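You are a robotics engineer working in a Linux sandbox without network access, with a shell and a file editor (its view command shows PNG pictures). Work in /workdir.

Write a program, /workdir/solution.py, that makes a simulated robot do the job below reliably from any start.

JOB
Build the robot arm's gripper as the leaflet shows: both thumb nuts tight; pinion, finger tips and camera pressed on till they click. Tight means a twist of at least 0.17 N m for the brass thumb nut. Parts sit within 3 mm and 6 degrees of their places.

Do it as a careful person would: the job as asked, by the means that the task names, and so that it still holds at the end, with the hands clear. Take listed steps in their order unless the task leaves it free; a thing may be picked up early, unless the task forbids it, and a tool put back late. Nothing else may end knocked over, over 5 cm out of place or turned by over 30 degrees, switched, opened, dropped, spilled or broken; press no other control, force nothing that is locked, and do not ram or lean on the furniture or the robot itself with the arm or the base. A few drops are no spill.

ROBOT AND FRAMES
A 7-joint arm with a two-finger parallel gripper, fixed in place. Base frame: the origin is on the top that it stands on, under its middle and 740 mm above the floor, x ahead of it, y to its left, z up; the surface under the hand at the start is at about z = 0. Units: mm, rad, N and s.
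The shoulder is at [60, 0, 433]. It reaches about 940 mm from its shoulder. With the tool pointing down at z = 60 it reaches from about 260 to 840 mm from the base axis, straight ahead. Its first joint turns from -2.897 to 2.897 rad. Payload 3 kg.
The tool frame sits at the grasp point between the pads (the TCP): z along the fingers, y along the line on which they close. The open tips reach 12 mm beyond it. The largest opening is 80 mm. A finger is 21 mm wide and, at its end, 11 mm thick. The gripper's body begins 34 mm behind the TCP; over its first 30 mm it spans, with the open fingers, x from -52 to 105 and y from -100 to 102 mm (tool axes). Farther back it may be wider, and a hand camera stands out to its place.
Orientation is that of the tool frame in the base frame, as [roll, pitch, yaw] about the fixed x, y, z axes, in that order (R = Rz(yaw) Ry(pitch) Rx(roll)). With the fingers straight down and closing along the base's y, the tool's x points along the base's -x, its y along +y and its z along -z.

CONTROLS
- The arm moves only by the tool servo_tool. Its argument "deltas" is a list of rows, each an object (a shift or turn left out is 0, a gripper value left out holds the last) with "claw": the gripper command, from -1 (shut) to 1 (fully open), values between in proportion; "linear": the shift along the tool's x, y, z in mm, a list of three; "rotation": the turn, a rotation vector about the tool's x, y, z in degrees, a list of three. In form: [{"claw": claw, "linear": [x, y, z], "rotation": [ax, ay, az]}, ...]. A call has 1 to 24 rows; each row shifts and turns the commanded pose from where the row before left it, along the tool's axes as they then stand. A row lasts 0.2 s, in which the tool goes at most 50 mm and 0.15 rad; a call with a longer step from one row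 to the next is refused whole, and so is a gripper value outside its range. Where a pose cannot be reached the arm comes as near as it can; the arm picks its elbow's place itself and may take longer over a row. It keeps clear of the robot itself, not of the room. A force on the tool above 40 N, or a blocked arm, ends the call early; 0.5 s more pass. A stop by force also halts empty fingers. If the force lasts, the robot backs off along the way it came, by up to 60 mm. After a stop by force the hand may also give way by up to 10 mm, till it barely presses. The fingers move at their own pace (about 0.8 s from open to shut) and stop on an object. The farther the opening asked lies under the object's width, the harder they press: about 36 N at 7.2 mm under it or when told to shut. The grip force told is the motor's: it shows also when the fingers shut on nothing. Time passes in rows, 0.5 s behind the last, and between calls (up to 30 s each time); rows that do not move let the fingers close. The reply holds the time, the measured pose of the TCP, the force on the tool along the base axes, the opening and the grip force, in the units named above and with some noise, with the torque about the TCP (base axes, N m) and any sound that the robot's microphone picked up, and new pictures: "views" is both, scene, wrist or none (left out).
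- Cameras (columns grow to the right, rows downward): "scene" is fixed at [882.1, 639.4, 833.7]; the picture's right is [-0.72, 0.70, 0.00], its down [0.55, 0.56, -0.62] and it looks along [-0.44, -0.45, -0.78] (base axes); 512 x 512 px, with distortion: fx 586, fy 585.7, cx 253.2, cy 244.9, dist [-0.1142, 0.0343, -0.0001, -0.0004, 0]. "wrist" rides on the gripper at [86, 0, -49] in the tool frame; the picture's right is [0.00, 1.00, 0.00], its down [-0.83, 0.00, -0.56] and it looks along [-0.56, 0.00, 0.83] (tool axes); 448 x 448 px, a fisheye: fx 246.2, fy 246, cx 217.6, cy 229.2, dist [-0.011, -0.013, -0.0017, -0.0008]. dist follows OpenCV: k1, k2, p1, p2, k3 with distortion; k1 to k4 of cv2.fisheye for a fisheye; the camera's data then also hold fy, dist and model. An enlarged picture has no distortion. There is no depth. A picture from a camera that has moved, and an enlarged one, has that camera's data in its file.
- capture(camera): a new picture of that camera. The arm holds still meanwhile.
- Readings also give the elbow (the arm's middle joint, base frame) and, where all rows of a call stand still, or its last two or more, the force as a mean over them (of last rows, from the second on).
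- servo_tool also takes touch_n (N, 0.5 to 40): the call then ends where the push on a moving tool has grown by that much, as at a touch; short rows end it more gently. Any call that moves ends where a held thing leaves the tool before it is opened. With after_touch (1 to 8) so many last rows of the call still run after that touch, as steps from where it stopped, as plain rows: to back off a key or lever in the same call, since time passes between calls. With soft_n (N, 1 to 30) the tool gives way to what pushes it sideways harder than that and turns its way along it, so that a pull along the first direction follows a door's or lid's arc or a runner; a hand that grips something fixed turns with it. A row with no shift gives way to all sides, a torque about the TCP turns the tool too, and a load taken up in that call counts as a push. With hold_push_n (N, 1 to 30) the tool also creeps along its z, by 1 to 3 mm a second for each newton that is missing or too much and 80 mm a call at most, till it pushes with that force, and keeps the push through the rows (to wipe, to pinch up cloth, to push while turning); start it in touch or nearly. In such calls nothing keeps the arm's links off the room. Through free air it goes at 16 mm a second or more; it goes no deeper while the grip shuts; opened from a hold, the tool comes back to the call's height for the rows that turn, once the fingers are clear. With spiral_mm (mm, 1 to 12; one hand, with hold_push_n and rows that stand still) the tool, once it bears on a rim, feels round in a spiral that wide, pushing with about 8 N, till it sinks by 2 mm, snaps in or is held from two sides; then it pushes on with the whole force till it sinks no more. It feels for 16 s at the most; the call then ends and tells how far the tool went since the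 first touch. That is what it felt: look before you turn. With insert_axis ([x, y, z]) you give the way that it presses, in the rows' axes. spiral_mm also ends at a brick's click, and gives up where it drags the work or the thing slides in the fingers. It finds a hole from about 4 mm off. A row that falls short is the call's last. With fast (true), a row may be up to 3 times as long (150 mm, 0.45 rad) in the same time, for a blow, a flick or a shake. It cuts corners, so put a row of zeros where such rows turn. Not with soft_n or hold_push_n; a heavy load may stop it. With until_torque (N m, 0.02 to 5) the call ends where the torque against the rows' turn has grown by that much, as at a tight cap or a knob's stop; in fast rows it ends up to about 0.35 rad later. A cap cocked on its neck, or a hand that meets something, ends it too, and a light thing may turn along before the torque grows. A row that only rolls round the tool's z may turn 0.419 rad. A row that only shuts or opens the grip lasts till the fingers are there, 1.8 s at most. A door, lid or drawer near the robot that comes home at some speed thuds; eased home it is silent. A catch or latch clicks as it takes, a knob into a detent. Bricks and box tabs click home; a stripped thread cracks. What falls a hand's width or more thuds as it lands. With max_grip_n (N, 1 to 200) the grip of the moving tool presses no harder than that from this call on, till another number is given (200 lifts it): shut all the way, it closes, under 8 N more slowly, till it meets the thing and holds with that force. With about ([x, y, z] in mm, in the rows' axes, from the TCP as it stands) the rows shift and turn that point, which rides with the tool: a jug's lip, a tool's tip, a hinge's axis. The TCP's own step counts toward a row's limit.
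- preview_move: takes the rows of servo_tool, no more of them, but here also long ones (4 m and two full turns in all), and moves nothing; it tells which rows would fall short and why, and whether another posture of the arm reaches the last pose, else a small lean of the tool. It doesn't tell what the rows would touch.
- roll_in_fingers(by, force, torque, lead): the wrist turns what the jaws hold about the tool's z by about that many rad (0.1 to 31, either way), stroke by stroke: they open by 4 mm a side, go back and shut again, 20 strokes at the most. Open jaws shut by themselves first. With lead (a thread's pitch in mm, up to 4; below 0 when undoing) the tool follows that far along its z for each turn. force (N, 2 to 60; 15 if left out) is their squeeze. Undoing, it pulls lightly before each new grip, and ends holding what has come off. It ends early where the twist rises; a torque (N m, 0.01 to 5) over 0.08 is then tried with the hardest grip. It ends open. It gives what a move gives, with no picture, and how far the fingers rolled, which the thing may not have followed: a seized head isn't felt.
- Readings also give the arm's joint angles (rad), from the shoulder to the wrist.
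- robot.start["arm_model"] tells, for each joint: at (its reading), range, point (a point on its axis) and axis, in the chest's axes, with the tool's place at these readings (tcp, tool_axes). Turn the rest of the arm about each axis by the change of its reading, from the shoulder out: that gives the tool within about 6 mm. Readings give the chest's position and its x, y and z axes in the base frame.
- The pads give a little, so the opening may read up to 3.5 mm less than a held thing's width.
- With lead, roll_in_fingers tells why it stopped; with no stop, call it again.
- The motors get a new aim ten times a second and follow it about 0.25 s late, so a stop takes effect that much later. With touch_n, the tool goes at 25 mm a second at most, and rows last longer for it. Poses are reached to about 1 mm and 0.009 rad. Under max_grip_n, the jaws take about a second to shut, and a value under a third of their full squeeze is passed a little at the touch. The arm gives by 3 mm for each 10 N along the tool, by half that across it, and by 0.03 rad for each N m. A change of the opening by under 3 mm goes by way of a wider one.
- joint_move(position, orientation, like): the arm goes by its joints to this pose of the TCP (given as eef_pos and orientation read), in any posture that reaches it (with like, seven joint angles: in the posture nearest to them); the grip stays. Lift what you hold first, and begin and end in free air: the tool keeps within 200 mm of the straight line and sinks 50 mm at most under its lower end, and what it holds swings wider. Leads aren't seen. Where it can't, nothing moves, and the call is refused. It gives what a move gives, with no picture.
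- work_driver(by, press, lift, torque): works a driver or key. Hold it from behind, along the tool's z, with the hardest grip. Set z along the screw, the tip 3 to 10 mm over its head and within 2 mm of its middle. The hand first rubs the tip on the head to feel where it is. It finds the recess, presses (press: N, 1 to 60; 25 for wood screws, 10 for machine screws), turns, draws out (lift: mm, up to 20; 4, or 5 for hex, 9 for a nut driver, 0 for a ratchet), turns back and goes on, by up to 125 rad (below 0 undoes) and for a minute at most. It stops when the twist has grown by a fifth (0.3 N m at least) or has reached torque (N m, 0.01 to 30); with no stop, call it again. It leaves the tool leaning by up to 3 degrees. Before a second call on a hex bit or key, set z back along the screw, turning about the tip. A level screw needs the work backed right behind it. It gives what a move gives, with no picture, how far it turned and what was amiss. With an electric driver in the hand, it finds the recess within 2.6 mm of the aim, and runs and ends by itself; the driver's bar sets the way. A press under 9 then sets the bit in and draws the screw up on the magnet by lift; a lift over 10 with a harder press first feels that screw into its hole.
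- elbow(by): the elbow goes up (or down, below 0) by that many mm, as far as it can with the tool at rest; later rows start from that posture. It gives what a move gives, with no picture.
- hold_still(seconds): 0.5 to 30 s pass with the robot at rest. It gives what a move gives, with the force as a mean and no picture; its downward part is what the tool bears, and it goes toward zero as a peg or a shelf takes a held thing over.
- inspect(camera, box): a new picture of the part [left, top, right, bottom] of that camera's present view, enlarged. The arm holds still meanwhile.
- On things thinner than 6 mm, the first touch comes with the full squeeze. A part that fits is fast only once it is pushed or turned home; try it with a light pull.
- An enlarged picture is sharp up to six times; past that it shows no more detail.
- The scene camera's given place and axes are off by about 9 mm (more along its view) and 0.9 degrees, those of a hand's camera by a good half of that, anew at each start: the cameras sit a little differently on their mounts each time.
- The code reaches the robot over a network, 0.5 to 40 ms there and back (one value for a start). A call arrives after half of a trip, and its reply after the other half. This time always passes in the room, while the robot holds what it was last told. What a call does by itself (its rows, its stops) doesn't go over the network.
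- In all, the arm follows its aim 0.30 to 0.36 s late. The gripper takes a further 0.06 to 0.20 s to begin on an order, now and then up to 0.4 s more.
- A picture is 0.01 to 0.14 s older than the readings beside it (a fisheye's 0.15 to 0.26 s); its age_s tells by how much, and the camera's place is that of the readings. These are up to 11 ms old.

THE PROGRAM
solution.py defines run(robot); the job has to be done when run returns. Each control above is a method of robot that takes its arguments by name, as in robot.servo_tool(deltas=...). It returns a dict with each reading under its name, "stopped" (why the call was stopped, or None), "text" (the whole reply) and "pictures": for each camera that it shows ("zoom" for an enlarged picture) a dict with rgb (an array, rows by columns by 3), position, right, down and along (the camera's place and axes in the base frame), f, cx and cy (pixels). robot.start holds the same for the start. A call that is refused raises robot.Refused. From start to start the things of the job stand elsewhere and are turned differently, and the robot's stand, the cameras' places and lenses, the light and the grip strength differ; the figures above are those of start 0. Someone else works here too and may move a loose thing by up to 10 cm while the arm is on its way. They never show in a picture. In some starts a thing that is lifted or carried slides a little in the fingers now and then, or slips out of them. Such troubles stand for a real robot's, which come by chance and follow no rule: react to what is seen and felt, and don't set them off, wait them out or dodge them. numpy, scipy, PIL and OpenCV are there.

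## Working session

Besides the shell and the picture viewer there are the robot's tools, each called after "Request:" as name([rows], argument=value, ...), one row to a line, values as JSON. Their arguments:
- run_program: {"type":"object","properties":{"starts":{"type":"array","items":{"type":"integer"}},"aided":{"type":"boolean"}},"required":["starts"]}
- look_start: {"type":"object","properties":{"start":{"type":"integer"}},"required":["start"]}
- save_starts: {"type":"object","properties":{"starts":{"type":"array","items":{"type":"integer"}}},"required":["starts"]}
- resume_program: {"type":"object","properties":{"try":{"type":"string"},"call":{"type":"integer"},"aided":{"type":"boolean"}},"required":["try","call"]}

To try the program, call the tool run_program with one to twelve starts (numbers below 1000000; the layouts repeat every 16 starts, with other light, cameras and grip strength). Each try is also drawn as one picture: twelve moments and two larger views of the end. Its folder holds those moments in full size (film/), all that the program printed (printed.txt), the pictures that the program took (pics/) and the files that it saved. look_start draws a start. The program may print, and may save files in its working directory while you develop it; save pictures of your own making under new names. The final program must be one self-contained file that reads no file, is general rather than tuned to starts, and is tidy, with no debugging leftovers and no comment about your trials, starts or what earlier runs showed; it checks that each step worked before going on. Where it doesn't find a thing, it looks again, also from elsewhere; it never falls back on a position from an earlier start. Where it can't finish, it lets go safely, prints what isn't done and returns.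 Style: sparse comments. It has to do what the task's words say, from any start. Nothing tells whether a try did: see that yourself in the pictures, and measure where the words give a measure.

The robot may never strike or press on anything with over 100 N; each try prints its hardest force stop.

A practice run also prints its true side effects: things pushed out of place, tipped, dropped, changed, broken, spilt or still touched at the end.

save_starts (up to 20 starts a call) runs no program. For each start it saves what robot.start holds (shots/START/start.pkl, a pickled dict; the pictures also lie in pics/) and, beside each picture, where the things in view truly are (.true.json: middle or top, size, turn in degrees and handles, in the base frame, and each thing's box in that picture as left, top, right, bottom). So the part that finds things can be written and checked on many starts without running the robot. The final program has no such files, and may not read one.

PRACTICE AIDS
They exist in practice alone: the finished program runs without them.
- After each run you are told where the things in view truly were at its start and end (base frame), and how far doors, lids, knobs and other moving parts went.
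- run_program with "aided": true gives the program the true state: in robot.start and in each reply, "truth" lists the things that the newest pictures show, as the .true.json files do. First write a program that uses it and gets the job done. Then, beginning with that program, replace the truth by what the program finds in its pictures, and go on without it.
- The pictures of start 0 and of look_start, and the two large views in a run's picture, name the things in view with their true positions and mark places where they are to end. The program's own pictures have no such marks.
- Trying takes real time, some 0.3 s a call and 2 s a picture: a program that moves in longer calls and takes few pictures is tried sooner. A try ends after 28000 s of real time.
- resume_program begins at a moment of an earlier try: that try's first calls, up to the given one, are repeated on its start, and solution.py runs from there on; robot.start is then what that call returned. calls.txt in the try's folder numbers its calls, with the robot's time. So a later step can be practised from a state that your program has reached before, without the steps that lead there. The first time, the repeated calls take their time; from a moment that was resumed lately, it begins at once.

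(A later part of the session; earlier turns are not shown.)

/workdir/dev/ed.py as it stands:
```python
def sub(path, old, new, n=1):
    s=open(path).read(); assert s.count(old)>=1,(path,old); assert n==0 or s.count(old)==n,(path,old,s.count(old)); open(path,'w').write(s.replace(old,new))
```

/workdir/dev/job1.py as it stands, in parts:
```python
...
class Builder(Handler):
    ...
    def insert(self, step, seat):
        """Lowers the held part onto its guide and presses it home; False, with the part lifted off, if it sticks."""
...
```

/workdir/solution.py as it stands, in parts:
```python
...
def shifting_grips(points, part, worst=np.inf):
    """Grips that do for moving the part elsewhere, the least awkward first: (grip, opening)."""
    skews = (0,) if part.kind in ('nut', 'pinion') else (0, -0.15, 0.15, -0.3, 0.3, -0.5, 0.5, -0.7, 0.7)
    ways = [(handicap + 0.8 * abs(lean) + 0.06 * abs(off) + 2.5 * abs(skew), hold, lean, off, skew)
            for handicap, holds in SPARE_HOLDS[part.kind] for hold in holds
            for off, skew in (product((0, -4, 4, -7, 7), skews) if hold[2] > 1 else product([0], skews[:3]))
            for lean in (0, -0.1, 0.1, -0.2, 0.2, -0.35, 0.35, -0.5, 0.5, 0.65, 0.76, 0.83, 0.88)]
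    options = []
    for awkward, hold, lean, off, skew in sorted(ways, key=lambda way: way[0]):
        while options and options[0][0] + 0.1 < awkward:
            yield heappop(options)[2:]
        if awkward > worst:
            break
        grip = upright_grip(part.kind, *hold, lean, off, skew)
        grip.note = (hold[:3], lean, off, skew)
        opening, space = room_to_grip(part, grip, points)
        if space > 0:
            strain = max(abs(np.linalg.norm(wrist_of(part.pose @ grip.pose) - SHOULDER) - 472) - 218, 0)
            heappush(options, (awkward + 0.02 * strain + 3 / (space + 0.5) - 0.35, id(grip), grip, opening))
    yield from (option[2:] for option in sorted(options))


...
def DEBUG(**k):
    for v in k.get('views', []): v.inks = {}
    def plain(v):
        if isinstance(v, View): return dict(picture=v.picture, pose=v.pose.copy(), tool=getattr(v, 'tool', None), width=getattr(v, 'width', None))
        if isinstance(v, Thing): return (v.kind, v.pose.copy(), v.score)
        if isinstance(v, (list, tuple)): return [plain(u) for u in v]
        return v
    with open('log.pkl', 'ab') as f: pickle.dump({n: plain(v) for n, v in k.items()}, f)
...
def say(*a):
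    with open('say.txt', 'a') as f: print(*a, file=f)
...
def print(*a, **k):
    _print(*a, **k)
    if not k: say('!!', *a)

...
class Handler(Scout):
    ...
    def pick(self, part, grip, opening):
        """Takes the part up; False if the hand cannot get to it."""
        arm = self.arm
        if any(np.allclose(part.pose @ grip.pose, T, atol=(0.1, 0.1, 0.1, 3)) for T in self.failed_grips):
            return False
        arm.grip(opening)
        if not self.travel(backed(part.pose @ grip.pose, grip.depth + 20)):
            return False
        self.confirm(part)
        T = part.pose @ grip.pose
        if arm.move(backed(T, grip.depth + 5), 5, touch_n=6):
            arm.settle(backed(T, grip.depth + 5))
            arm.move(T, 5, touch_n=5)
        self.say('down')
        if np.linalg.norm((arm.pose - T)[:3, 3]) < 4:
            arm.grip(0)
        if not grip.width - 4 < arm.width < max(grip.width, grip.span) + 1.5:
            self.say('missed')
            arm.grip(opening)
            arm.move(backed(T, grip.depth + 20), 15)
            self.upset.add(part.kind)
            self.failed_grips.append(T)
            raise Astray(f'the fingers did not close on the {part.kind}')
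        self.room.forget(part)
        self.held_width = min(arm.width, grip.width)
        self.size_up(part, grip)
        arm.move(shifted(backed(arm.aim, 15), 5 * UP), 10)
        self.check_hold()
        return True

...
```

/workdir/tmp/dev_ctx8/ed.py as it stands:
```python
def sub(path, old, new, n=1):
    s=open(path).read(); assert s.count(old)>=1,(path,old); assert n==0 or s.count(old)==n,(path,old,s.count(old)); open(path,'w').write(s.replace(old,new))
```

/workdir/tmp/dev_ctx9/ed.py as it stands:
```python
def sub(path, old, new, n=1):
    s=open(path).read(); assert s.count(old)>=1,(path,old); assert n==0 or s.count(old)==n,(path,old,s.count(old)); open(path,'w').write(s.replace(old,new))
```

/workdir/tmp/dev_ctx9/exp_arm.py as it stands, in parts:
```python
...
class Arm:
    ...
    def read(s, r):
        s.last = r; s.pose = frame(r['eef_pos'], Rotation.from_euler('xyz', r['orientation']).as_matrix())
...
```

```bash
cd /workdir && cat dev/sight.py
```

```text
# ---------------------------------------------------------------- finding things

def tints(view):
    r, g, b = np.moveaxis(np.log(cv2.GaussianBlur(view.rgb.astype(np.float32), (0, 0), 0.6) + 8), 2, 0)
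    return np.dstack([r - g, b - g, g])


def table_tint(view, guess=None):
    """The table's colour in this picture: the one near the guess, or else that of the greenest large area."""
    seen = tints(view)[::3, ::3].reshape(-1, 3)
    lit = seen[seen[:, 2] > 3.7]
    if guess is None:
        share = cv2.blur(np.histogram2d(*lit.T[:2], 50, [(-1, 1)] * 2)[0], (3, 3)) * 9 / len(seen)
        guess = np.r_[min(np.argwhere(share >= min(share.max(), 0.04)), key=sum) * 0.04 - 0.98, 4.9]
    tint = guess
    for spread in (0.12, 0.09, 0.09):
        near = lit[np.linalg.norm((lit - tint)[:, :2], axis=1) < spread]
        if len(near) < 0.03 * len(seen):
            return guess
        tint = np.median(near, 0)
    return tint


def enclosed(mask, most):
    """The holes in the mask that have fewer than so many pixels."""
    holes, _ = ndimage.label(ndimage.binary_fill_holes(mask) & ~mask)
    return (np.bincount(holes.ravel()) < most)[holes]


def colour_masks(view, table):
    red, blue, light = np.moveaxis(tints(view) - table, 2, 0)
    hue, strength = np.degrees(np.arctan2(blue, red)), np.hypot(red, blue)
    bare = ((strength < 0.1) & (light > -0.9)).astype(np.float32)
    light = light - cv2.blur(light * bare, (81, 81)) / (cv2.blur(bare, (81, 81)) + 0.01)
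    plain = (hue > -8) & (hue < 58) & (strength > 0.16) & (strength < 0.48)
    grey = (red > -0.06) & (strength < 0.48) & (light < np.where(plain, -0.02, -0.7))
    sticker = enclosed(grey, (35 * view.focal[0] / view.pose[2, 3]) ** 2) & (strength > 0.12)
    return {
        'table': (strength < 0.12) & (light > -0.65),
        'white': plain & (light > -0.3),
        'servo': grey | sticker,
        'bridge': grey,
        'jaw': (hue > 75) & (hue < 135) & (strength > 0.3),
        'tip': (hue > -12) & (hue < 15) & (strength > 0.55),
        'pinion': (hue > -40) & (hue < -12) & (strength > 0.45),
        'nut': (hue > -85) & (hue < -40) & (strength > 0.35),
        'camera': (hue > -178) & (hue < -115) & (strength > 0.13) & (light < 0.1),
    }


def evidence_for(kind, masks):
    """+1 where the picture has the kind's colour, below 0 where the kind cannot be, 0 where it does not tell."""
    coloured = np.any([masks[other] for other in ('jaw', 'tip', 'pinion', 'nut', 'camera')], 0)
    evidence = np.where(masks[kind], 1, np.where(coloured, -0.2, -1)).astype(np.float32)
    if kind in ('camera', 'servo', 'nut'):
        evidence[(evidence < 0) & ~masks['table']] = 0
    if kind == 'servo':
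        evidence[(evidence == 0) & masks['white']] = -0.4
    if kind == 'camera':
        evidence[evidence < 0] = -0.4
        evidence[masks['bridge']] = 0.7
    return evidence


def covered(view, blocks, margin, nearer=1e6):
    """The pixels in which any of the blocks shows, or the rim of the lens."""
    rows, columns = view.rgb.shape[:2]
    grid = np.stack(np.meshgrid(np.arange(1.5, columns, 4), np.arange(1.5, rows, 4)), -1)
    rays = view.rays(grid.reshape(-1, 2))
    hit = rays @ view.pose[:3, 2] < 0.56
    for solid, T in blocks:
        hit |= distance_to_block(view.pose[:3, 3], rays, solid, T, margin) < nearer
    return cv2.resize(hit.reshape(grid.shape[:2]).astype(np.float32), (columns, rows)) > 0.3


def silhouette(view, solids, T, scale=1.0):
    """The solids drawn on a small patch, and the patch's corner in the scaled picture."""
    rings = [view.project(apply(T, s.corners + s.radius * np.sign(s.corners - s.corners.mean(0)))) * scale for s in solids]
    corner = np.floor(np.concatenate(rings).min(0)).astype(int) - 5
    size = np.clip(np.ceil(np.concatenate(rings).max(0)).astype(int) + 6 - corner, 1, 2000)
    patch = np.zeros(size[::-1], np.uint8)
    for ring in rings:
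        cv2.fillConvexPoly(patch, cv2.convexHull(np.round((ring - corner) * 16).astype(np.int32)), 1, shift=4)
    return patch, corner


def cut(image, corner, size):
    """A part of the image; zero where it lies outside."""
    shift = np.float32([[1, 0, -corner[0]], [0, 1, -corner[1]]])
    return cv2.warpAffine(image, shift, (int(size[0]), int(size[1])), flags=cv2.INTER_NEAREST)


class Stencil:
    """Slides a kind's silhouette over the evidence near a place."""

    def __init__(self, view, evidence, kind, place):
        self.view, self.kind = view, kind
        self.per_mm = np.linalg.norm(np.diff(view.project([place, place + view.pose[:3, 0]]), axis=0))
        self.scale = scale = min(1.0, 55 / (np.linalg.norm(np.subtract(*bounds(SOLIDS[kind]))) * self.per_mm))
        self.small = cv2.warpAffine(cv2.GaussianBlur(evidence, (0, 0), 0.4 / scale), np.float32([[scale, 0, 0], [0, scale, 0]]),
                                    tuple(int(n * scale) + 1 for n in evidence.shape[::-1]))

    def slide(self, T, reach):
        """The best score within reach, and the shift in pixels that gives it."""
        slack = int(reach * self.per_mm * self.scale) + 2
        patch, corner = silhouette(self.view, SOLIDS[self.kind], T, self.scale)
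        ring = cv2.dilate(patch, np.ones((7, 7), np.uint8)) - patch
        near = cut(self.small, corner - slack, np.array(patch.shape[::-1]) + 2 * slack)
        score = (cv2.matchTemplate(near, patch.astype(np.float32), cv2.TM_CCORR)
                 - cv2.matchTemplate(np.maximum(near, 0), ring.astype(np.float32), cv2.TM_CCORR)) / max(patch.sum(), 1)
        _, top, _, at = cv2.minMaxLoc(score)
        return top, (np.array(at) - slack) / self.scale


def match(view, evidence, kind, poses, reach):
    """The kind in that one of the poses, shifted on the level, whose silhouette fits the evidence best."""
    stencil = Stencil(view, evidence, kind, Thing(kind, poses[0]).middle)
    score, shift, T = max(((*stencil.slide(T, reach), T) for T in poses), key=lambda option: option[0])
    middle = Thing(kind, T).middle
    return Thing(kind, shifted(T, view.on_level(view.project(middle) + shift, middle[2])[0] - middle), score)


def turned_poses(kind, place, count=24):
    """The kind upright with its middle over place, in all turns that look different."""
    middle = np.mean(bounds(SOLIDS[kind]), 0) * (1, 1, 0)
    period = 2 * np.pi / SYMMETRY[kind]
    turns = 1 if kind == 'nut' else max(count // SYMMETRY[kind], 4)
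    return [flat(*place[:2], 0, k * period / turns) @ frame(-middle) for k in range(turns)]


def facing(view, T):
    return T[:3, 2] @ unit(view.pose[:3, 3] - T[:3, 3])


def showing(view, kind, T, hiding=()):
    """The kind at T as fit_edges takes it, with the holes in the face that is turned to the camera."""
    side = facing(view, T)
    holes = [(HOLES[kind][int(side > 0)], 'dark')] if kind in HOLES and abs(side) > 0.25 else []
    return view, T, FEATURES[kind] + holes, hiding


def refine(view, thing, hiding=(), reaches=(8, 5, 3, 3)):
    """The thing after a fit of its place and turn; its score is the share of its outline found."""
    def pose(x):
        return shifted(thing.pose, (x[0], x[1], 0)) @ frame(axes=turn(thing.pose[2, :3] * x[2]))
    x, matched, _ = fit_edges(lambda x: [showing(view, thing.kind, pose(x), hiding)], np.zeros(3), (4, 4, 0.15), reaches)
    return Thing(thing.kind, pose(x), matched)


def find_held(view, held, spread):
    """A held part in the tool frame, as the picture shows it."""
    def pose(x):
        return frame(x[:3], turn(x[3:])) @ held.pose
    x, matched, _ = fit_edges(lambda x: [showing(view, held.kind, view.tool @ pose(x))], np.zeros(6), spread, (25, 16, 10, 6, 4, 3))
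    return Thing(held.kind, pose(x), matched)


def find_slide(view, held):
    """How a held part has moved since it showed at that pose in the tool frame, and the share of its outline found.

    The pads leave it little freedom but to sink and to swing about their closing line.
    """
    sinking = -view.tool[2, :3] * (1, 0, 1)

    def slide(x):
        return frame(x[0] * sinking + (x[1], x[2], 0), turn((0, x[3], 0)))

    def attempt(sunk, swung, freedom, reaches):
        x, matched, _ = fit_edges(lambda x: [showing(view, held.kind, view.tool @ slide(x) @ held.pose)],
                                  (sunk, 0, 0, swung), freedom * np.array([3, 0.4, 0.2, 0.05]), reaches)
        return slide(x), matched

    starts = product((0, 3, 6, 9), (0, -0.2, 0.2, -0.4, 0.4) if held.kind in ('jaw', 'servo') else (0,))
    unmoved = attempt(0, 0, 0.01, (3,))
    moved = max((attempt(*start, 1, (14, 9, 6, 4, 3)) for start in starts), key=lambda option: option[1])
    return moved if moved[1] > unmoved[1] + 0.12 else unmoved


def with_shaft(view, brass, T, score):
    """A servo at T, scored by whether brass shows where its shaft would be."""
    patch, corner = silhouette(view, [rod(0, 0, 6, 38, 47)], T)
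    return Thing('servo', T, score + (0.1 if cut(brass.astype(np.uint8), corner, patch.shape[::-1])[patch > 0].any() else -0.2))


def spot(view, table, hiding, kinds=COUNT):
    """The loose parts that stand on the table in this picture."""
    masks = colour_masks(view, table)
    blind = covered(view, hiding, 3)
    found = []
    for kind in kinds:
        low, high = bounds(SOLIDS[kind])
        evidence = evidence_for(kind, masks) * ~blind
        tried = ~masks[kind]
        for _ in range(12):
            count, labels, stats, centres = cv2.connectedComponentsWithStats(((evidence > 0) & ~tried).astype(np.uint8))
            places = view.on_level(centres, 0.4 * high[2])
            area = stats[:, 4] * (np.linalg.norm(places - view.pose[:3, 3], axis=1) / view.focal[0]) ** 2
            area /= np.prod(np.sort(high - low)[1:])
            likely = [i for i in range(1, count) if 0.1 < area[i] < 5 and stats[i, 4] > 12 and np.hypot(*places[i, :2]) < 1050]
            if not likely:
                break
            i = min(likely, key=lambda i: abs(np.log(area[i] / 0.8)))
            thing = match(view, evidence, kind, turned_poses(kind, places[i]), 0.5 * np.linalg.norm(high - low))
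            thing = match(view, evidence, kind, [thing.pose @ flat(0, 0, 0, a) for a in (0, -0.13, -0.065, 0.065, 0.13)], 8)
            if kind == 'servo':
                thing = max((with_shaft(view, masks['nut'], T, thing.score)
                             for T in (thing.pose, thing.pose @ flat(-20, 0, 0, np.pi))), key=lambda t: t.score)
            patch, corner = silhouette(view, SOLIDS[kind], thing.pose)
            ring = cv2.dilate(patch, np.ones((9, 9), np.uint8)) > patch
            on_table = cut(masks['table'].astype(np.uint8), corner, patch.shape[::-1])[ring].mean()
            if thing.score > 0.3 and on_table > 0.25:
                found.append(thing)
                taken = cut(cv2.dilate(patch, np.ones((3, 3), np.uint8)), -corner, blind.shape[::-1]) > 0
                evidence[taken] = 0
                blind |= taken & (kind == 'bridge' and thing.score > 0.55)
            else:
                tried |= labels == i
    kept = []
    for thing in sorted(found, key=lambda t: -t.score):
        if not any(thing.overlaps(other) for other in kept):
            kept.append(thing)
    return kept


def all_turns(kind):
    """Orientations some 22 degrees apart, without those that look alike."""
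    sector = 2 * np.pi / SYMMETRY[kind] - 0.05
    ups = [up for up in product((-1, -0.4, 0, 0.4, 1), repeat=3)
           if np.abs(up).max() == 1 and np.arctan2(up[1], up[0]) % (2 * np.pi) < sector]
    tilts = [turn(unit(np.cross(up, UP) + (1e-6, 0, 0)) * np.arccos(unit(np.array(up))[2])) for up in ups]
    return [turn((0, 0, k * np.pi / 8)) @ tilt for tilt in tilts for k in range(16)]


def lumps(views, evidences, place, hiding):
    """The middles of the spaces near place that the pictures show filled, the largest first."""
    cells = np.moveaxis(np.mgrid[-96:97:4, -96:97:4, 2:120:4], 0, -1) + np.r_[place[:2], 0]
    points, votes = cells.reshape(-1, 3), []
    for view, evidence in zip(views, evidences):
        vote = sample(np.pad(evidence, 1), view.project(points).reshape(len(cells), -1, 2) + 1).ravel()
        votes.append(vote * ~behind(view.pose[:3, 3], points, hiding))
    filled = ((np.array(votes) > 0.4).sum(0) > 1) & (np.min(votes, 0) > -0.3)
    labels, count = ndimage.label(filled.reshape(cells.shape[:3]))
    sizes = np.bincount(labels.ravel())[1:]
    return [cells[labels == i + 1].mean(0) for i in np.argsort(-sizes) if sizes[i] > 20]


def mark_shown(view, thing):
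    """From 1 if the picture shows the part's socket or brass shaft where it would be, to -1 if it should but does not."""
    if thing.kind == 'servo' and facing(view, thing.pose) > -0.2:
        shaft, body = (sample(view.ink('warm'), view.project(points)[None]) for points in (apply(thing.pose, SHAFT), thing.points))
        return np.clip((shaft.max() - np.median(body) - 0.22) / 0.1, -1, 1)
    if thing.kind not in SOCKETS or facing(view, thing.pose) > -0.3:
        return 0.0
    hx, hy, z = SOCKETS[thing.kind]
    inner, outer = (sample(view.ink('light'), view.project(apply(thing.pose, np.c_[ring, np.full(36, z)]))[None])
                    for ring in (circle(0, 0, 0.6) * (hx, hy), circle(0, 0, 1) * (hx + 2.5, hy + 2.5)))
    return np.clip((0.85 - inner.mean() / outer.mean()) / 0.12, -1, 1)


def right_way_round(views, thing):
    return thing.flipped if sum(mark_shown(view, thing.flipped) - mark_shown(view, thing) for view in views) > 0.5 else thing


def sunk(points, housing):
    """How deep the points would lie in the table or in the housing's body."""
    x, y, z = apply(inverse(housing.pose), points).T
    beside_pocket = np.max([np.abs(x + 10) - 20.5, np.abs(y) - 10.5, POCKET_FLOOR - z], 0)
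    return max(-points[:, 2].min(), np.min([66 - np.abs(x), 57 - np.abs(y), DECK - z, beside_pocket], 0).max(), 0)


def fit_lying(views, evidences, kind, place, hiding, housing):
    """The kind near place, in the few ways of lying that fit the pictures best."""
    stencils = []
    for view, evidence in zip(views, evidences):
        hidden = covered(view, hiding, 1, np.linalg.norm(view.pose[:3, 3] - place) - 10)
        stencils.append(Stencil(view, np.where(hidden, np.maximum(evidence, 0), evidence), kind, place))
    centre = SURFACES[kind].mean(0)

    def placed(axes, place, reach):
        scores, shifts = zip(*[stencil.slide(frame(place - axes @ centre, axes), reach) for stencil in stencils])
        rays = [view.rays(view.project(place) + shift)[0] for view, shift in zip(views, shifts)]
        across = [(np.eye(3) - np.outer(ray, ray)) * max(score, 0.01) for ray, score in zip(rays, scores)]
        place = np.linalg.solve(sum(across), sum(A @ view.pose[:3, 3] for A, view in zip(across, views)))
        depth = sunk((SURFACES[kind][::5] - centre) @ axes.T + place, housing)
        return np.mean(scores) - 0.02 * max(depth - 5, 0), axes, place

    def polished(axes, place):
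        for step in (0.2, 0.12, 0.07):
            _, axes, place = max((placed(turn(step * np.array(way)) @ axes, place, 3) for way in product((0, -1, 1), repeat=3)),
                                 key=lambda option: option[0])

        def pose(x):
            return frame(place + x[:3], turn(x[3:]) @ axes) @ frame(-centre)
        x, matched, _ = fit_edges(lambda x: [showing(view, kind, pose(x), hiding) for view in views], np.zeros(6),
                                  (2, 2, 2, 0.12, 0.12, 0.12), (8, 5, 3, 3))
        thing = Thing(kind, pose(x))
        thing.score = (matched + np.mean([stencil.slide(thing.pose, 0)[0] for stencil in stencils])) / 2
        return thing

    starts = []
    for _, axes, middle in sorted((placed(axes, place, 10) for axes in all_turns(kind)), key=lambda option: -option[0])[:60]:
        alike = 2 if SYMMETRY[kind] > 2 else [0, 2]
        if len(starts) < 8 and all(np.abs((axes.T @ other)[alike, alike]).min() < 0.88 or axes[:, 2] @ other[:, 2] < 0 for other, _ in starts):
            starts.append((axes, middle))
    return [right_way_round(views, polished(*start)) for start in starts]


def find_lying(views, table, kind, place, others):
    """The part of the kind near place, however and on whatever it lies; None if there is none."""
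    dark = {'servo', 'bridge', 'camera', 'stand'}
    alike = [block for thing in others if thing.kind in (kind, 'leaflet') or {kind, thing.kind} <= dark for block in thing.blocks]
    hiding = [block for thing in others if thing.kind != 'wall' for block in thing.blocks]
    evidences = [evidence_for(kind, colour_masks(view, table_tint(view, table))) * ~covered(view, alike + view.hand, 2)
                 for view in views]
    props = cKDTree(np.concatenate([thing.points for thing in others]))
    housing = next(thing for thing in others if thing.kind == 'housing')

    def credit(thing):
        gap = min(thing.points[:, 2].min(), props.query(thing.points)[0].min())
        marks = sum(mark_shown(view, thing) for view in views)
        return thing.score + 0.05 * marks + 0.02 * thing.upright - 0.025 * np.clip(abs(gap - 0.8) - 1, 0, 4)

    for middle in lumps(views, evidences, place, hiding)[:3]:
        options = [thing for thing in fit_lying(views, evidences, kind, middle, hiding, housing) if sunk(thing.points, housing) < 7]
        DEBUG(options=options)
        thing = max(options, key=credit, default=None)
        if thing and thing.score > 0.45 and credit(thing) > 0.36:
            return at_rest(thing, props.query(thing.points)[0].min() < 3)
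    return None


def at_rest(thing, propped):
    """The thing levelled and set on the table, where it is near enough to that."""
    pose = thing.pose
    steepest = max((*pose[:3, :3].T, *-pose[:3, :3].T), key=lambda axis: axis[2])
    if pose[2, 2] > np.cos(0.12 if propped else 0.35):
        pose = flat(*thing.middle, yaw_of(pose)) @ frame(-apply(inverse(pose), thing.middle))
    elif steepest[2] > np.cos(0.12) and not propped:
        pose = frame(thing.middle, turn(np.cross(steepest, UP))) @ frame(-thing.middle) @ pose
    low = pose[2, 3] if pose[2, 2] == 1 else apply(pose, SURFACES[thing.kind])[:, 2].min()
    return Thing(thing.kind, shifted(pose, -low * UP) if low < (2.5 if propped else 8) else pose, thing.score)


CELL = 5.0
GROUND = np.dstack([*np.meshgrid(*[np.arange(-220, 220) * CELL] * 2), np.zeros((440, 440))])


def ground_map(view, image, z=0.0):
    """The image as seen from above, at a level, in the cells of GROUND."""
    places = GROUND + (0, 0, z)
    pixels = view.project(places.reshape(-1, 3)).reshape(*places.shape[:2], 2)
    seen = ((pixels > 0) & (pixels < np.array(image.shape[::-1]) - 1)).all(2) & (view.depth(places) > 50)
    return sample(image.astype(np.float32), pixels) * seen


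def find_housing(view, table):
    """A white block with table all round it; which end is which is left open."""
    masks = colour_masks(view, table)
    radius = np.hypot(*np.mgrid[-28:29, -28:29]) * CELL
    disc, ring = radius < 55, (radius > 112) & (radius < 140)
    white, green = ground_map(view, masks['white'], 20), ground_map(view, masks['table'], 20)
    score = cv2.filter2D(white, -1, disc / disc.sum()) * cv2.filter2D(green, -1, ring / ring.sum())
    place = GROUND[np.unravel_index(np.argmax(score), score.shape)]
    evidence = np.where(masks['white'], 1, np.where(masks['table'], -1, 0.2)).astype(np.float32)
    housing = match(view, evidence, 'housing', turned_poses('housing', place, 48), 40)
    return housing if score.max() > 0.35 and housing.score > 0.5 else None


def find_leaflet(view, table, housing):
    """The leaflet, by its lower edge: white behind it, table in front and beyond both ends."""
    masks = colour_masks(view, table)
    white, green = ground_map(view, masks['white']), ground_map(view, masks['table'])
    row, column = np.round(housing.pose[1::-1, 3] / CELL + len(white) / 2).astype(int)
    white, green, places = (m[max(row - 130, 0):row + 130, max(column - 130, 0):column + 130] for m in (white, green, GROUND))
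    down_rows, across = np.mgrid[-52:53, -52:53] * CELL
    best, found = 0.45, None
    for yaw in np.radians(np.arange(0, 360, 3)):
        x, y = across * np.cos(yaw) + down_rows * np.sin(yaw), down_rows * np.cos(yaw) - across * np.sin(yaw)
        behind, front = (np.abs(x) < 205) & (y < 0) & (y > -45), (np.abs(x) < 210) & (y > 0) & (y < 20)
        ends = (np.abs(np.abs(x) - 230) < 18) & (np.abs(y + 5) < 8)
        score = (cv2.filter2D(white, -1, behind / behind.sum())
                 * cv2.filter2D(green, -1, 0.7 * front / front.sum() + 0.3 * ends / ends.sum()))
        score *= (housing.pose[:2, 3] - places[..., :2]) @ (-np.sin(yaw), np.cos(yaw)) > 60
        if score.max() > best:
            best = score.max()
            found = Thing('leaflet', flat(*places[np.unravel_index(np.argmax(score), score.shape)], yaw) @ LEAFLET_LEAN, best)
    return found


def refine_leaflet(views, table, leaflet):
    """The leaflet's pose at which the table shows just outside its rim and not inside it."""
    rim = np.array([(x, 0, 0) for x in range(-200, 201, 20)] + [(x, 0, z) for x in (-210, 210) for z in range(10, 120, 10)], float)
    outward = np.where(rim[:, 2:] > 0, rim * (1 / 210, 0, 0), -UP)
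    margins = np.multiply.outer((2, 4, 8, 16, 32), outward)
    greens = [np.pad(colour_masks(view, table)['table'] * 2 - np.float32(1), 1) for view in views]
    facing = [((apply(inverse(leaflet.pose), view.pose[:3, 3]) - rim) * outward).sum(1) < 0 for view in views]

    def contrast(pose):
        sides = apply(pose, np.concatenate([rim + margins, rim - margins]))
        shown = [sample(green, view.project(sides.reshape(-1, 3)).reshape(10, -1, 2) + 1) for view, green in zip(views, greens)]
        return sum((np.maximum(s[:5], 0) * np.maximum(-s[5:], 0))[:, seen].sum() for s, seen in zip(shown, facing))

    foot = leaflet.pose @ inverse(LEAFLET_LEAN)
    for step in (32, 16, 8, 8, 4, 4, 2, 1):
        foot = max((foot @ flat(step * x, step * y / 3, 0, step * a / 400) for x, y, a in product((0, -1, 1), repeat=3)),
                   key=lambda T: contrast(T @ LEAFLET_LEAN))
    return foot @ LEAFLET_LEAN
```

```bash
cd /workdir && cat > dev/final.py <<'EOF'
import ast, re, sys
src = ''.join(open(f'/workdir/dev/{n}.py').read() for n in ('geo', 'models', 'sight', 'arm', 'plan', 'job0', 'job1'))
out = [l for l in src.split('\n') if not l.strip().startswith(('say(', 'self.say(', 'DEBUG(', 'grip.note ='))]
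text = re.sub(r'\n{4,}', '\n\n\n', '\n'.join(out)).rstrip() + '\n'
tree = ast.parse(text)
open(sys.argv[1] if len(sys.argv) > 1 else '/workdir/solution.py', 'w').write(text)
words = re.findall(r'[A-Za-z_]\w*', text)
from collections import Counter
n = Counter(words)
for node in ast.walk(tree):
    if isinstance(node, (ast.FunctionDef, ast.ClassDef)) and n[node.name] < 2 and not node.name.startswith('__') and node.name != 'run':
        print('unused def', node.name)
    if isinstance(node, ast.FunctionDef):
        stores = {x.id for x in ast.walk(node) if isinstance(x, ast.Name) and isinstance(x.ctx, ast.Store)} | {a.arg for a in node.args.args}
        loads = {x.id for x in ast.walk(node) if isinstance(x, ast.Name) and isinstance(x.ctx, ast.Load)}
        for s in stores - loads - {'_', 'self'}:
            print('unused var', node.name, s)
    if isinstance(node, ast.Attribute) and isinstance(node.ctx, ast.Store) and n[node.attr] < 2:
        print('unused attr', node.attr)
for node in tree.body:
    names = [a.asname or a.name for a in node.names] if isinstance(node, (ast.Import, ast.ImportFrom)) else [x.id for t in getattr(node, 'targets', []) for x in ast.walk(t) if isinstance(x, ast.Name)]
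    for s in names:
        if n[s] < 2: print('unused', s)
for w in ('say', 'DEBUG', 'TRUTH', 'truth', 'open', 'pickle'):
    if n[w]: print('left over', w, n[w])
print(len(text.split('\n')), 'lines; longest', max(map(len, text.split('\n'))))
EOF
python3 dev/final.py tmp/final_try.py; cp -r dev tmp/dev_ctx10; cat dev/dry.sh; (time sh dev/dry.sh 0.3 5) 2>&1 | tail -25
```

```text
unused var lumps count
left over open 1
1968 lines; longest 143
cd /workdir; export OMP_NUM_THREADS=1 OPENBLAS_NUM_THREADS=1
python3 dev/t_dry.py $1 $2 0 1 2 3 4 5 6 7 > tmp/p0.txt 2>&1 & python3 dev/t_dry.py $1 $2 8 9 10 11 12 13 14 15 > tmp/p1.txt 2>&1; wait; cat tmp/p0.txt tmp/p1.txt
0 5 ok 10 g15 ser pin jaw jaw* jaw bri* bri nut* nut nut tip* tip tip cam
1 5 ok 7 g15 ser pin jaw jaw bri nut* nut* nut nut tip tip* tip cam
2 5 ok 5 g15 ser* ser pin jaw jaw bri nut nut tip tip cam
3 5 ok 6 g15 ser* ser pin jaw jaw* jaw bri* bri nut nut tip tip* tip cam
4 5 ok 9 g15 tip* ser pin jaw jaw* jaw bri nut nut tip tip cam
5 5 ok 11 g15 tip* ser pin jaw jaw bri* bri nut nut tip tip cam* cam
6 5 ok 5 g15 ser* ser pin jaw jaw bri* bri nut nut tip tip cam
7 5 ok 9 g15 ser pin jaw jaw* jaw bri* bri nut nut tip* tip tip cam
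8 5 ok 7 g15 ser* ser pin jaw jaw* jaw bri* bri nut nut tip tip cam* cam
9 5 ok 5 g15 ser pin jaw jaw* jaw bri nut nut tip tip cam
10 5 ok 8 g15 ser pin jaw jaw bri* bri nut nut tip* tip tip* tip cam* cam
11 5 ok 6 g15 ser pin jaw jaw* jaw bri* bri nut nut tip tip cam
12 5 ok 6 g15 ser pin jaw jaw bri* bri nut nut tip* tip tip cam
13 5 ok 9 g15 ser pin* pin jaw* jaw jaw* jaw bri nut nut* nut tip* tip tip cam
14 5 ok 7 g15 ser pin jaw* jaw jaw bri* bri nut nut tip tip cam
15 5 ok 8 g15 ser pin jaw* jaw jaw* jaw bri nut* nut nut* nut tip* tip tip* tip cam* cam

real	1m3.921s
user	1m59.294s
sys	0m0.176s
```

```bash
cd /workdir && python3 - <<'EOF'
import sys; sys.path.insert(0,'dev')
from ed import sub
sub('dev/sight.py', "    labels, count = ndimage.label(filled.reshape(cells.shape[:3]))", "    labels, _ = ndimage.label(filled.reshape(cells.shape[:3]))")
EOF
python3 dev/final.py
```

```text
left over open 1
1968 lines; longest 143
```

Request:
run_program(starts=[200,201,202,203,204,205,206,207,208,209,210,211])

```text
start 200: the program ran to its end; ended at 989 s after 569 calls; force stops 0; side effects: none; picture: runs/054_start200/film.png
truly, at the start (base frame, mm): black gripper servo middle [553.0, 80.0, 23.0], turned -129.0 degrees; blue toothed jaw middle [339.0, 249.0, 29.0], turned 72.0 degrees; blue toothed jaw middle [860.0, 235.0, 29.0], turned 104.0 degrees; grey bridge plate middle [275.0, 79.0, 8.0], turned 118.0 degrees; orange pinion middle [700.0, 240.0, 6.0], turned -180.0 degrees; red finger tip middle [375.0, 159.0, 12.0], turned 48.0 degrees; red finger tip middle [243.0, 324.0, 12.0], turned 162.0 degrees; brass thumb nut middle [465.0, 313.0, 7.0], turned 29.0 degrees; brass thumb nut middle [401.0, 216.0, 7.0], turned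 6.0 degrees; green camera middle [455.0, 79.0, 14.0], turned -21.0 degrees; leaflet middle [542.0, -124.0, 133.0], turned -171.0 degrees
truly, at the end (base frame, mm): black gripper servo middle [490.0, 190.0, 30.0], turned -179.0 degrees; blue toothed jaw middle [503.0, 202.0, 63.0], turned 0.0 degrees; blue toothed jaw middle [498.0, 179.0, 63.0], turned 179.0 degrees; grey bridge plate middle [500.0, 190.0, 67.0], turned 0.0 degrees; red finger tip middle [538.0, 190.0, 90.0], turned 0.0 degrees; red finger tip middle [462.0, 191.0, 90.0], turned 179.0 degrees; brass thumb nut middle [500.0, 236.0, 71.0], turned -101.0 degrees; brass thumb nut middle [500.0, 144.0, 71.0], turned 162.0 degrees; green camera middle [550.0, 238.0, 48.0], turned 0.0 degrees; leaflet middle [542.0, -124.0, 133.0], turned -171.0 degrees
Thumb nut 1: the nut slipped out of the fingers.
The gripper is built.

start 201: the program ran to its end; ended at 767 s after 459 calls; force stops 0; side effects: none; picture: runs/054_start201/film.png
truly, at the start (base frame, mm): black gripper servo middle [728.0, 74.0, 23.0], turned 68.0 degrees; blue toothed jaw middle [534.0, 269.0, 29.0], turned -67.0 degrees; blue toothed jaw middle [830.0, 207.0, 29.0], turned -86.0 degrees; grey bridge plate middle [375.0, 219.0, 8.0], turned -73.0 degrees; orange pinion middle [606.0, 79.0, 6.0], turned 164.0 degrees; red finger tip middle [597.0, 252.0, 12.0], turned 180.0 degrees; red finger tip middle [645.0, 143.0, 12.0], turned -64.0 degrees; brass thumb nut middle [417.0, 26.0, 7.0], turned 20.0 degrees; brass thumb nut middle [287.0, 310.0, 7.0], turned 165.0 degrees; green camera middle [440.0, 287.0, 14.0], turned -112.0 degrees; leaflet middle [543.0, -173.0, 133.0], turned -167.0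 degrees
truly, at the end (base frame, mm): black gripper servo middle [490.0, 140.0, 30.0], turned -180.0 degrees; blue toothed jaw middle [502.0, 152.0, 63.0], turned 0.0 degrees; blue toothed jaw middle [498.0, 129.0, 63.0], turned 180.0 degrees; grey bridge plate middle [501.0, 140.0, 67.0], turned 180.0 degrees; red finger tip middle [538.0, 140.0, 90.0], turned -180.0 degrees; red finger tip middle [463.0, 140.0, 90.0], turned -1.0 degrees; brass thumb nut middle [500.0, 186.0, 71.0], turned 153.0 degrees; brass thumb nut middle [500.0, 94.0, 71.0], turned 133.0 degrees; green camera middle [550.0, 188.0, 48.0], turned -90.0 degrees; leaflet middle [543.0, -173.0, 133.0], turned -167.0 degrees
The gripper is built.

start 202: the program ran to its end; ended at 1008 s after 617 calls; force stops 0; side effects: none; picture: runs/054_start202/film.png
truly, at the start (base frame, mm): black gripper servo middle [656.0, 285.0, 23.0], turned -122.0 degrees; blue toothed jaw middle [405.0, 114.0, 29.0], turned 103.0 degrees; blue toothed jaw middle [733.0, 24.0, 29.0], turned -4.0 degrees; grey bridge plate middle [183.0, 137.0, 8.0], turned -37.0 degrees; orange pinion middle [679.0, 143.0, 6.0], turned 177.0 degrees; red finger tip middle [176.0, 234.0, 12.0], turned 119.0 degrees; red finger tip middle [441.0, 226.0, 12.0], turned -59.0 degrees; brass thumb nut middle [381.0, 284.0, 7.0], turned 41.0 degrees; brass thumb nut middle [352.0, 226.0, 7.0], turned -136.0 degrees; green camera middle [447.0, -17.0, 14.0], turned -62.0 degrees
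truly, at the end (base frame, mm): black gripper servo middle [490.0, 140.0, 30.0], turned -180.0 degrees; blue toothed jaw middle [503.0, 151.0, 63.0], turned 1.0 degrees; blue toothed jaw middle [498.0, 129.0, 63.0], turned -180.0 degrees; grey bridge plate middle [500.0, 141.0, 67.0], turned 0.0 degrees; red finger tip middle [463.0, 140.0, 90.0], turned 0.0 degrees; red finger tip middle [539.0, 140.0, 90.0], turned 0.0 degrees; brass thumb nut middle [500.0, 94.0, 71.0], turned -14.0 degrees; brass thumb nut middle [500.0, 186.0, 71.0], turned 25.0 degrees; green camera middle [550.0, 188.0, 48.0], turned 0.0 degrees; leaflet middle [424.0, -156.0, 133.0], turned 177.0 degrees
Camera: the camera slipped out of the fingers.
The gripper is built.

start 203: the program ran to its end; ended at 834 s after 477 calls; force stops 0; side effects: none; picture: runs/054_start203/film.png
truly, at the start (base frame, mm): black gripper servo middle [645.0, 110.0, 23.0], turned 141.0 degrees; blue toothed jaw middle [739.0, 322.0, 29.0], turned -18.0 degrees; blue toothed jaw middle [767.0, 104.0, 29.0], turned -28.0 degrees; grey bridge plate middle [185.0, 82.0, 8.0], turned -156.0 degrees; orange pinion middle [596.0, 340.0, 6.0], turned -16.0 degrees; red finger tip middle [340.0, 260.0, 12.0], turned 160.0 degrees; red finger tip middle [652.0, 191.0, 12.0], turned -48.0 degrees; brass thumb nut middle [242.0, 269.0, 7.0], turned 152.0 degrees; brass thumb nut middle [498.0, 303.0, 7.0], turned 77.0 degrees; green camera middle [387.0, 220.0, 14.0], turned 8.0 degrees; leaflet middle [527.0, -66.0, 133.0], turned -180.0 degrees
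truly, at the end (base frame, mm): black gripper servo middle [490.0, 190.0, 30.0], turned 180.0 degrees; blue toothed jaw middle [503.0, 202.0, 63.0], turned 0.0 degrees; blue toothed jaw middle [498.0, 179.0, 63.0], turned -180.0 degrees; grey bridge plate middle [501.0, 190.0, 67.0], turned 0.0 degrees; red finger tip middle [462.0, 190.0, 90.0], turned -179.0 degrees; red finger tip middle [538.0, 190.0, 90.0], turned 0.0 degrees; brass thumb nut middle [500.0, 144.0, 71.0], turned 150.0 degrees; brass thumb nut middle [500.0, 236.0, 71.0], turned 128.0 degrees; green camera middle [550.0, 238.0, 48.0], turned 90.0 degrees; leaflet middle [527.0, -66.0, 133.0], turned -180.0 degrees
The gripper is built.

start 204: the program ran to its end; ended at 1008 s after 593 calls; force stops 0; side effects: none; picture: runs/054_start204/film.png
truly, at the start (base frame, mm): black gripper servo middle [640.0, 121.0, 23.0], turned -155.0 degrees; blue toothed jaw middle [747.0, 57.0, 29.0], turned 104.0 degrees; blue toothed jaw middle [758.0, 261.0, 29.0], turned -56.0 degrees; grey bridge plate middle [153.0, 122.0, 8.0], turned -85.0 degrees; orange pinion middle [579.0, 278.0, 6.0], turned 165.0 degrees; red finger tip middle [370.0, 154.0, 12.0], turned 142.0 degrees; red finger tip middle [432.0, 42.0, 12.0], turned -172.0 degrees; brass thumb nut middle [332.0, 201.0, 7.0], turned -17.0 degrees; brass thumb nut middle [347.0, 45.0, 7.0], turned -63.0 degrees; green camera middle [380.0, 237.0, 14.0], turned -140.0 degrees
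truly, at the end (base frame, mm): black gripper servo middle [490.0, 140.0, 30.0], turned 180.0 degrees; blue toothed jaw middle [498.0, 129.0, 63.0], turned -180.0 degrees; blue toothed jaw middle [503.0, 151.0, 63.0], turned 1.0 degrees; grey bridge plate middle [500.0, 140.0, 67.0], turned -180.0 degrees; red finger tip middle [539.0, 140.0, 90.0], turned 180.0 degrees; red finger tip middle [462.0, 140.0, 90.0], turned 0.0 degrees; brass thumb nut middle [500.0, 186.0, 71.0], turned 176.0 degrees; brass thumb nut middle [500.0, 94.0, 71.0], turned 49.0 degrees; green camera middle [550.0, 188.0, 48.0], turned -180.0 degrees; leaflet middle [515.0, -139.0, 133.0], turned -179.0 degrees
Thumb nut 1: the nut slipped out of the fingers.
Finger tip 1: the tip is not where it was seen.
The gripper is built.

start 205: the program ran to its end; ended at 998 s after 595 calls; force stops 0; side effects: none; picture: runs/054_start205/film.png
truly, at the start (base frame, mm): black gripper servo middle [477.0, -414.0, 23.0], turned 38.0 degrees; blue toothed jaw middle [220.0, -247.0, 29.0], turned -174.0 degrees; blue toothed jaw middle [252.0, -40.0, 29.0], turned 70.0 degrees; grey bridge plate middle [668.0, -409.0, 8.0], turned 19.0 degrees; orange pinion middle [286.0, -112.0, 6.0], turned -63.0 degrees; red finger tip middle [352.0, -377.0, 12.0], turned -16.0 degrees; red finger tip middle [477.0, -485.0, 12.0], turned -82.0 degrees; brass thumb nut middle [416.0, -161.0, 7.0], turned 143.0 degrees; brass thumb nut middle [666.0, -516.0, 7.0], turned 144.0 degrees; green camera middle [530.0, -281.0, 14.0], turned -156.0 degrees; leaflet middle [557.0, -65.0, 133.0], turned -50.0 degrees
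truly, at the end (base frame, mm): black gripper servo middle [403.0, -318.0, 30.0], turned -45.0 degrees; blue toothed jaw middle [387.0, -317.0, 63.0], turned 136.0 degrees; blue toothed jaw middle [406.0, -304.0, 63.0], turned -45.0 degrees; grey bridge plate middle [396.0, -311.0, 67.0], turned -45.0 degrees; red finger tip middle [369.0, -284.0, 90.0], turned -45.0 degrees; red finger tip middle [422.0, -338.0, 90.0], turned -45.0 degrees; brass thumb nut middle [363.0, -344.0, 71.0], turned -18.0 degrees; brass thumb nut middle [428.0, -279.0, 71.0], turned -96.0 degrees; green camera middle [327.0, -310.0, 48.0], turned 45.0 degrees; leaflet middle [557.0, -65.0, 133.0], turned -50.0 degrees
Finger tip 2: the tip slipped out of the fingers.
The gripper is built.

start 206: the program ran to its end; ended at 821 s after 483 calls; force stops 0; side effects: none; picture: runs/054_start206/film.png
truly, at the start (base frame, mm): black gripper servo middle [636.0, 317.0, 23.0], turned -13.0 degrees; blue toothed jaw middle [735.0, 84.0, 29.0], turned -24.0 degrees; blue toothed jaw middle [467.0, 290.0, 29.0], turned -26.0 degrees; grey bridge plate middle [158.0, 179.0, 8.0], turned -145.0 degrees; orange pinion middle [753.0, 214.0, 6.0], turned 113.0 degrees; red finger tip middle [251.0, 347.0, 12.0], turned 43.0 degrees; red finger tip middle [228.0, 270.0, 12.0], turned 170.0 degrees; brass thumb nut middle [379.0, 90.0, 7.0], turned 125.0 degrees; brass thumb nut middle [316.0, 280.0, 7.0], turned 146.0 degrees; green camera middle [313.0, 164.0, 14.0], turned 159.0 degrees
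truly, at the end (base frame, mm): black gripper servo middle [490.0, 190.0, 30.0], turned -180.0 degrees; blue toothed jaw middle [498.0, 179.0, 63.0], turned -180.0 degrees; blue toothed jaw middle [503.0, 201.0, 63.0], turned 0.0 degrees; grey bridge plate middle [500.0, 190.0, 67.0], turned -180.0 degrees; red finger tip middle [538.0, 190.0, 90.0], turned 1.0 degrees; red finger tip middle [463.0, 190.0, 90.0], turned -180.0 degrees; brass thumb nut middle [500.0, 236.0, 71.0], turned -123.0 degrees; brass thumb nut middle [500.0, 144.0, 71.0], turned 131.0 degrees; green camera middle [550.0, 238.0, 48.0], turned -180.0 degrees; leaflet middle [563.0, -111.0, 133.0], turned 174.0 degrees
The gripper is built.

start 207: the program ran to its end; ended at 11 s after 8 calls; force stops 1, the hardest at 40 N; side effects: none; picture: runs/054_start207/film.png
truly, at the start (base frame, mm): black gripper servo middle [100.0, 371.0, 23.0], turned 63.0 degrees; blue toothed jaw middle [402.0, 749.0, 29.0], turned 179.0 degrees; blue toothed jaw middle [536.0, 660.0, 29.0], turned -165.0 degrees; grey bridge plate middle [221.0, 303.0, 8.0], turned -83.0 degrees; orange pinion middle [307.0, 581.0, 6.0], turned 71.0 degrees; red finger tip middle [337.0, 399.0, 12.0], turned 131.0 degrees; red finger tip middle [261.0, 131.0, 12.0], turned -31.0 degrees; brass thumb nut middle [-48.0, 295.0, 7.0], turned 63.0 degrees; brass thumb nut middle [29.0, 337.0, 7.0], turned -124.0 degrees; green camera middle [123.0, 267.0, 14.0], turned -8.0 degrees
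truly, at the end (base frame, mm): black gripper servo middle [100.0, 371.0, 23.0], turned 63.0 degrees; blue toothed jaw middle [402.0, 749.0, 29.0], turned 179.0 degrees; blue toothed jaw middle [536.0, 660.0, 29.0], turned -165.0 degrees; grey bridge plate middle [221.0, 303.0, 8.0], turned -83.0 degrees; orange pinion middle [307.0, 581.0, 6.0], turned 71.0 degrees; red finger tip middle [337.0, 399.0, 12.0], turned 131.0 degrees; red finger tip middle [261.0, 131.0, 12.0], turned -31.0 degrees; brass thumb nut middle [-48.0, 295.0, 7.0], turned 63.0 degrees; brass thumb nut middle [29.0, 337.0, 7.0], turned -124.0 degrees; green camera middle [123.0, 267.0, 14.0], turned -8.0 degrees; leaflet middle [565.0, 263.0, 133.0], turned -156.0 degrees; notebook middle [827.0, 516.0, 7.0], turned -51.0 degrees
Stopped: the hand met something on its way.
Not fitted: servo, pinion, jaw 1, jaw 2, bridge plate, thumb nut 1, thumb nut 2, finger tip 1, finger tip 2, camera.

start 208: the program ran to its end; ended at 1020 s after 612 calls; force stops 0; side effects: none; picture: runs/054_start208/film.png
truly, at the start (base frame, mm): black gripper servo middle [559.0, 328.0, 23.0], turned 78.0 degrees; blue toothed jaw middle [782.0, 256.0, 29.0], turned 73.0 degrees; blue toothed jaw middle [328.0, 145.0, 29.0], turned 17.0 degrees; grey bridge plate middle [145.0, 198.0, 8.0], turned -3.0 degrees; orange pinion middle [502.0, 74.0, 6.0], turned -92.0 degrees; red finger tip middle [355.0, 291.0, 12.0], turned -165.0 degrees; red finger tip middle [402.0, 183.0, 12.0], turned 26.0 degrees; brass thumb nut middle [579.0, 264.0, 7.0], turned -120.0 degrees; brass thumb nut middle [372.0, 337.0, 7.0], turned 147.0 degrees; green camera middle [438.0, 314.0, 14.0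], turned -22.0 degrees; leaflet middle [388.0, -107.0, 133.0], turned 180.0 degrees
truly, at the end (base frame, mm): black gripper servo middle [490.0, 190.0, 30.0], turned -179.0 degrees; blue toothed jaw middle [498.0, 179.0, 63.0], turned -180.0 degrees; blue toothed jaw middle [502.0, 201.0, 63.0], turned 0.0 degrees; grey bridge plate middle [500.0, 191.0, 67.0], turned 0.0 degrees; red finger tip middle [537.0, 190.0, 90.0], turned -180.0 degrees; red finger tip middle [463.0, 190.0, 90.0], turned 0.0 degrees; brass thumb nut middle [500.0, 144.0, 71.0], turned 4.0 degrees; brass thumb nut middle [500.0, 236.0, 71.0], turned -67.0 degrees; green camera middle [550.0, 238.0, 48.0], turned -90.0 degrees; leaflet middle [388.0, -107.0, 133.0], turned 180.0 degrees
Jaw 1: the jaw is not where it was seen.
The gripper is built.

start 209: the program ran to its end; ended at 900 s after 526 calls; force stops 0; side effects: none; picture: runs/054_start209/film.png
truly, at the start (base frame, mm): black gripper servo middle [629.0, 198.0, 23.0], turned -66.0 degrees; blue toothed jaw middle [624.0, 276.0, 29.0], turned -165.0 degrees; blue toothed jaw middle [525.0, 61.0, 29.0], turned 50.0 degrees; grey bridge plate middle [372.0, 101.0, 8.0], turned 71.0 degrees; orange pinion middle [322.0, 245.0, 6.0], turned -60.0 degrees; red finger tip middle [235.0, 109.0, 12.0], turned 112.0 degrees; red finger tip middle [340.0, 344.0, 12.0], turned -149.0 degrees; brass thumb nut middle [544.0, 228.0, 8.0], turned 107.0 degrees; brass thumb nut middle [399.0, 275.0, 7.0], turned -107.0 degrees; green camera middle [250.0, 218.0, 14.0], turned 18.0 degrees
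truly, at the end (base frame, mm): black gripper servo middle [440.0, 190.0, 30.0], turned 180.0 degrees; blue toothed jaw middle [448.0, 179.0, 63.0], turned -180.0 degrees; blue toothed jaw middle [453.0, 201.0, 63.0], turned 1.0 degrees; grey bridge plate middle [450.0, 190.0, 67.0], turned 0.0 degrees; red finger tip middle [413.0, 190.0, 90.0], turned 0.0 degrees; red finger tip middle [488.0, 190.0, 90.0], turned 180.0 degrees; brass thumb nut middle [450.0, 144.0, 71.0], turned 90.0 degrees; brass thumb nut middle [450.0, 236.0, 71.0], turned 40.0 degrees; green camera middle [500.0, 238.0, 48.0], turned -90.0 degrees; leaflet middle [434.0, -116.0, 133.0], turned 177.0 degrees
The gripper is built.

start 210: the program ran to its end; ended at 818 s after 498 calls; force stops 0; side effects: none; picture: runs/054_start210/film.png
truly, at the start (base frame, mm): black gripper servo middle [275.0, 6.0, 23.0], turned -16.0 degrees; blue toothed jaw middle [424.0, 48.0, 29.0], turned -73.0 degrees; blue toothed jaw middle [501.0, 116.0, 29.0], turned -42.0 degrees; grey bridge plate middle [548.0, 506.0, 8.0], turned 74.0 degrees; orange pinion middle [561.0, 226.0, 6.0], turned 172.0 degrees; red finger tip middle [552.0, 155.0, 12.0], turned 26.0 degrees; red finger tip middle [649.0, 411.0, 12.0], turned 97.0 degrees; brass thumb nut middle [625.0, 272.0, 7.0], turned -178.0 degrees; brass thumb nut middle [310.0, 318.0, 7.0], turned -21.0 degrees; green camera middle [581.0, 291.0, 14.0], turned -131.0 degrees; leaflet middle [223.0, 470.0, 133.0], turned 41.0 degrees
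truly, at the end (base frame, mm): black gripper servo middle [460.0, 262.0, 30.0], turned 46.0 degrees; blue toothed jaw middle [446.0, 265.0, 63.0], turned 45.0 degrees; blue toothed jaw middle [459.0, 245.0, 63.0], turned -134.0 degrees; grey bridge plate middle [452.0, 255.0, 67.0], turned 45.0 degrees; red finger tip middle [426.0, 228.0, 90.0], turned 45.0 degrees; red finger tip middle [479.0, 282.0, 90.0], turned 45.0 degrees; brass thumb nut middle [485.0, 222.0, 71.0], turned 19.0 degrees; brass thumb nut middle [420.0, 287.0, 71.0], turned 17.0 degrees; green camera middle [451.0, 185.0, 48.0], turned 135.0 degrees; leaflet middle [223.0, 470.0, 133.0], turned 41.0 degrees
Thumb nut 1: the nut is not where it was seen.
The gripper is built.

start 211: the program ran to its end; ended at 1180 s after 690 calls; force stops 0; side effects: none; picture: runs/054_start211/film.png
truly, at the start (base frame, mm): black gripper servo middle [493.0, -200.0, 23.0], turned -26.0 degrees; blue toothed jaw middle [673.0, -553.0, 29.0], turned 127.0 degrees; blue toothed jaw middle [476.0, -452.0, 29.0], turned 86.0 degrees; grey bridge plate middle [237.0, -139.0, 8.0], turned 120.0 degrees; orange pinion middle [645.0, -401.0, 6.0], turned -179.0 degrees; red finger tip middle [497.0, -366.0, 12.0], turned 46.0 degrees; red finger tip middle [255.0, 31.0, 12.0], turned -39.0 degrees; brass thumb nut middle [395.0, -184.0, 8.0], turned 153.0 degrees; brass thumb nut middle [327.0, -143.0, 7.0], turned 84.0 degrees; green camera middle [435.0, -74.0, 14.0], turned -35.0 degrees; leaflet middle [214.0, -469.0, 133.0], turned 132.0 degrees
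truly, at the end (base frame, mm): black gripper servo middle [411.0, -283.0, 30.0], turned 135.0 degrees; blue toothed jaw middle [408.0, -296.0, 63.0], turned 134.0 degrees; blue toothed jaw middle [427.0, -284.0, 63.0], turned -44.0 degrees; grey bridge plate middle [417.0, -290.0, 67.0], turned 135.0 degrees; red finger tip middle [445.0, -317.0, 90.0], turned -45.0 degrees; red finger tip middle [392.0, -262.0, 90.0], turned -45.0 degrees; brass thumb nut middle [385.0, -322.0, 71.0], turned -96.0 degrees; brass thumb nut middle [450.0, -257.0, 71.0], turned -132.0 degrees; green camera middle [487.0, -291.0, 48.0], turned -45.0 degrees; leaflet middle [213.0, -469.0, 133.0], turned 132.0 degrees
Jaw 1: the jaw slipped out of the fingers.
Jaw 1: the jaw slipped out of the fingers.
Jaw 2: the jaw slipped out of the fingers.
The gripper is built.
```

```bash
cd /workdir; cat runs/054_start207/calls.txt | cut -c1-400; ls runs/054_start207 runs/054_start207/pics
```

```text
1 1.9 s servo_tool
2 3.5 s servo_tool
3 3.5 s capture
4 8.2 s joint_move
5 9.2 s hold_still
6 9.2 s capture
7 10.6 s joint_move
8 11.4 s joint_move
runs/054_start207:
calls.txt
film
film.png
pics
printed.txt
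solution.py

runs/054_start207/pics:
000_scene.json
000_scene.png
000_wrist.json
000_wrist.png
003_scene.json
003_scene.png
007_wrist.json
007_wrist.png
```

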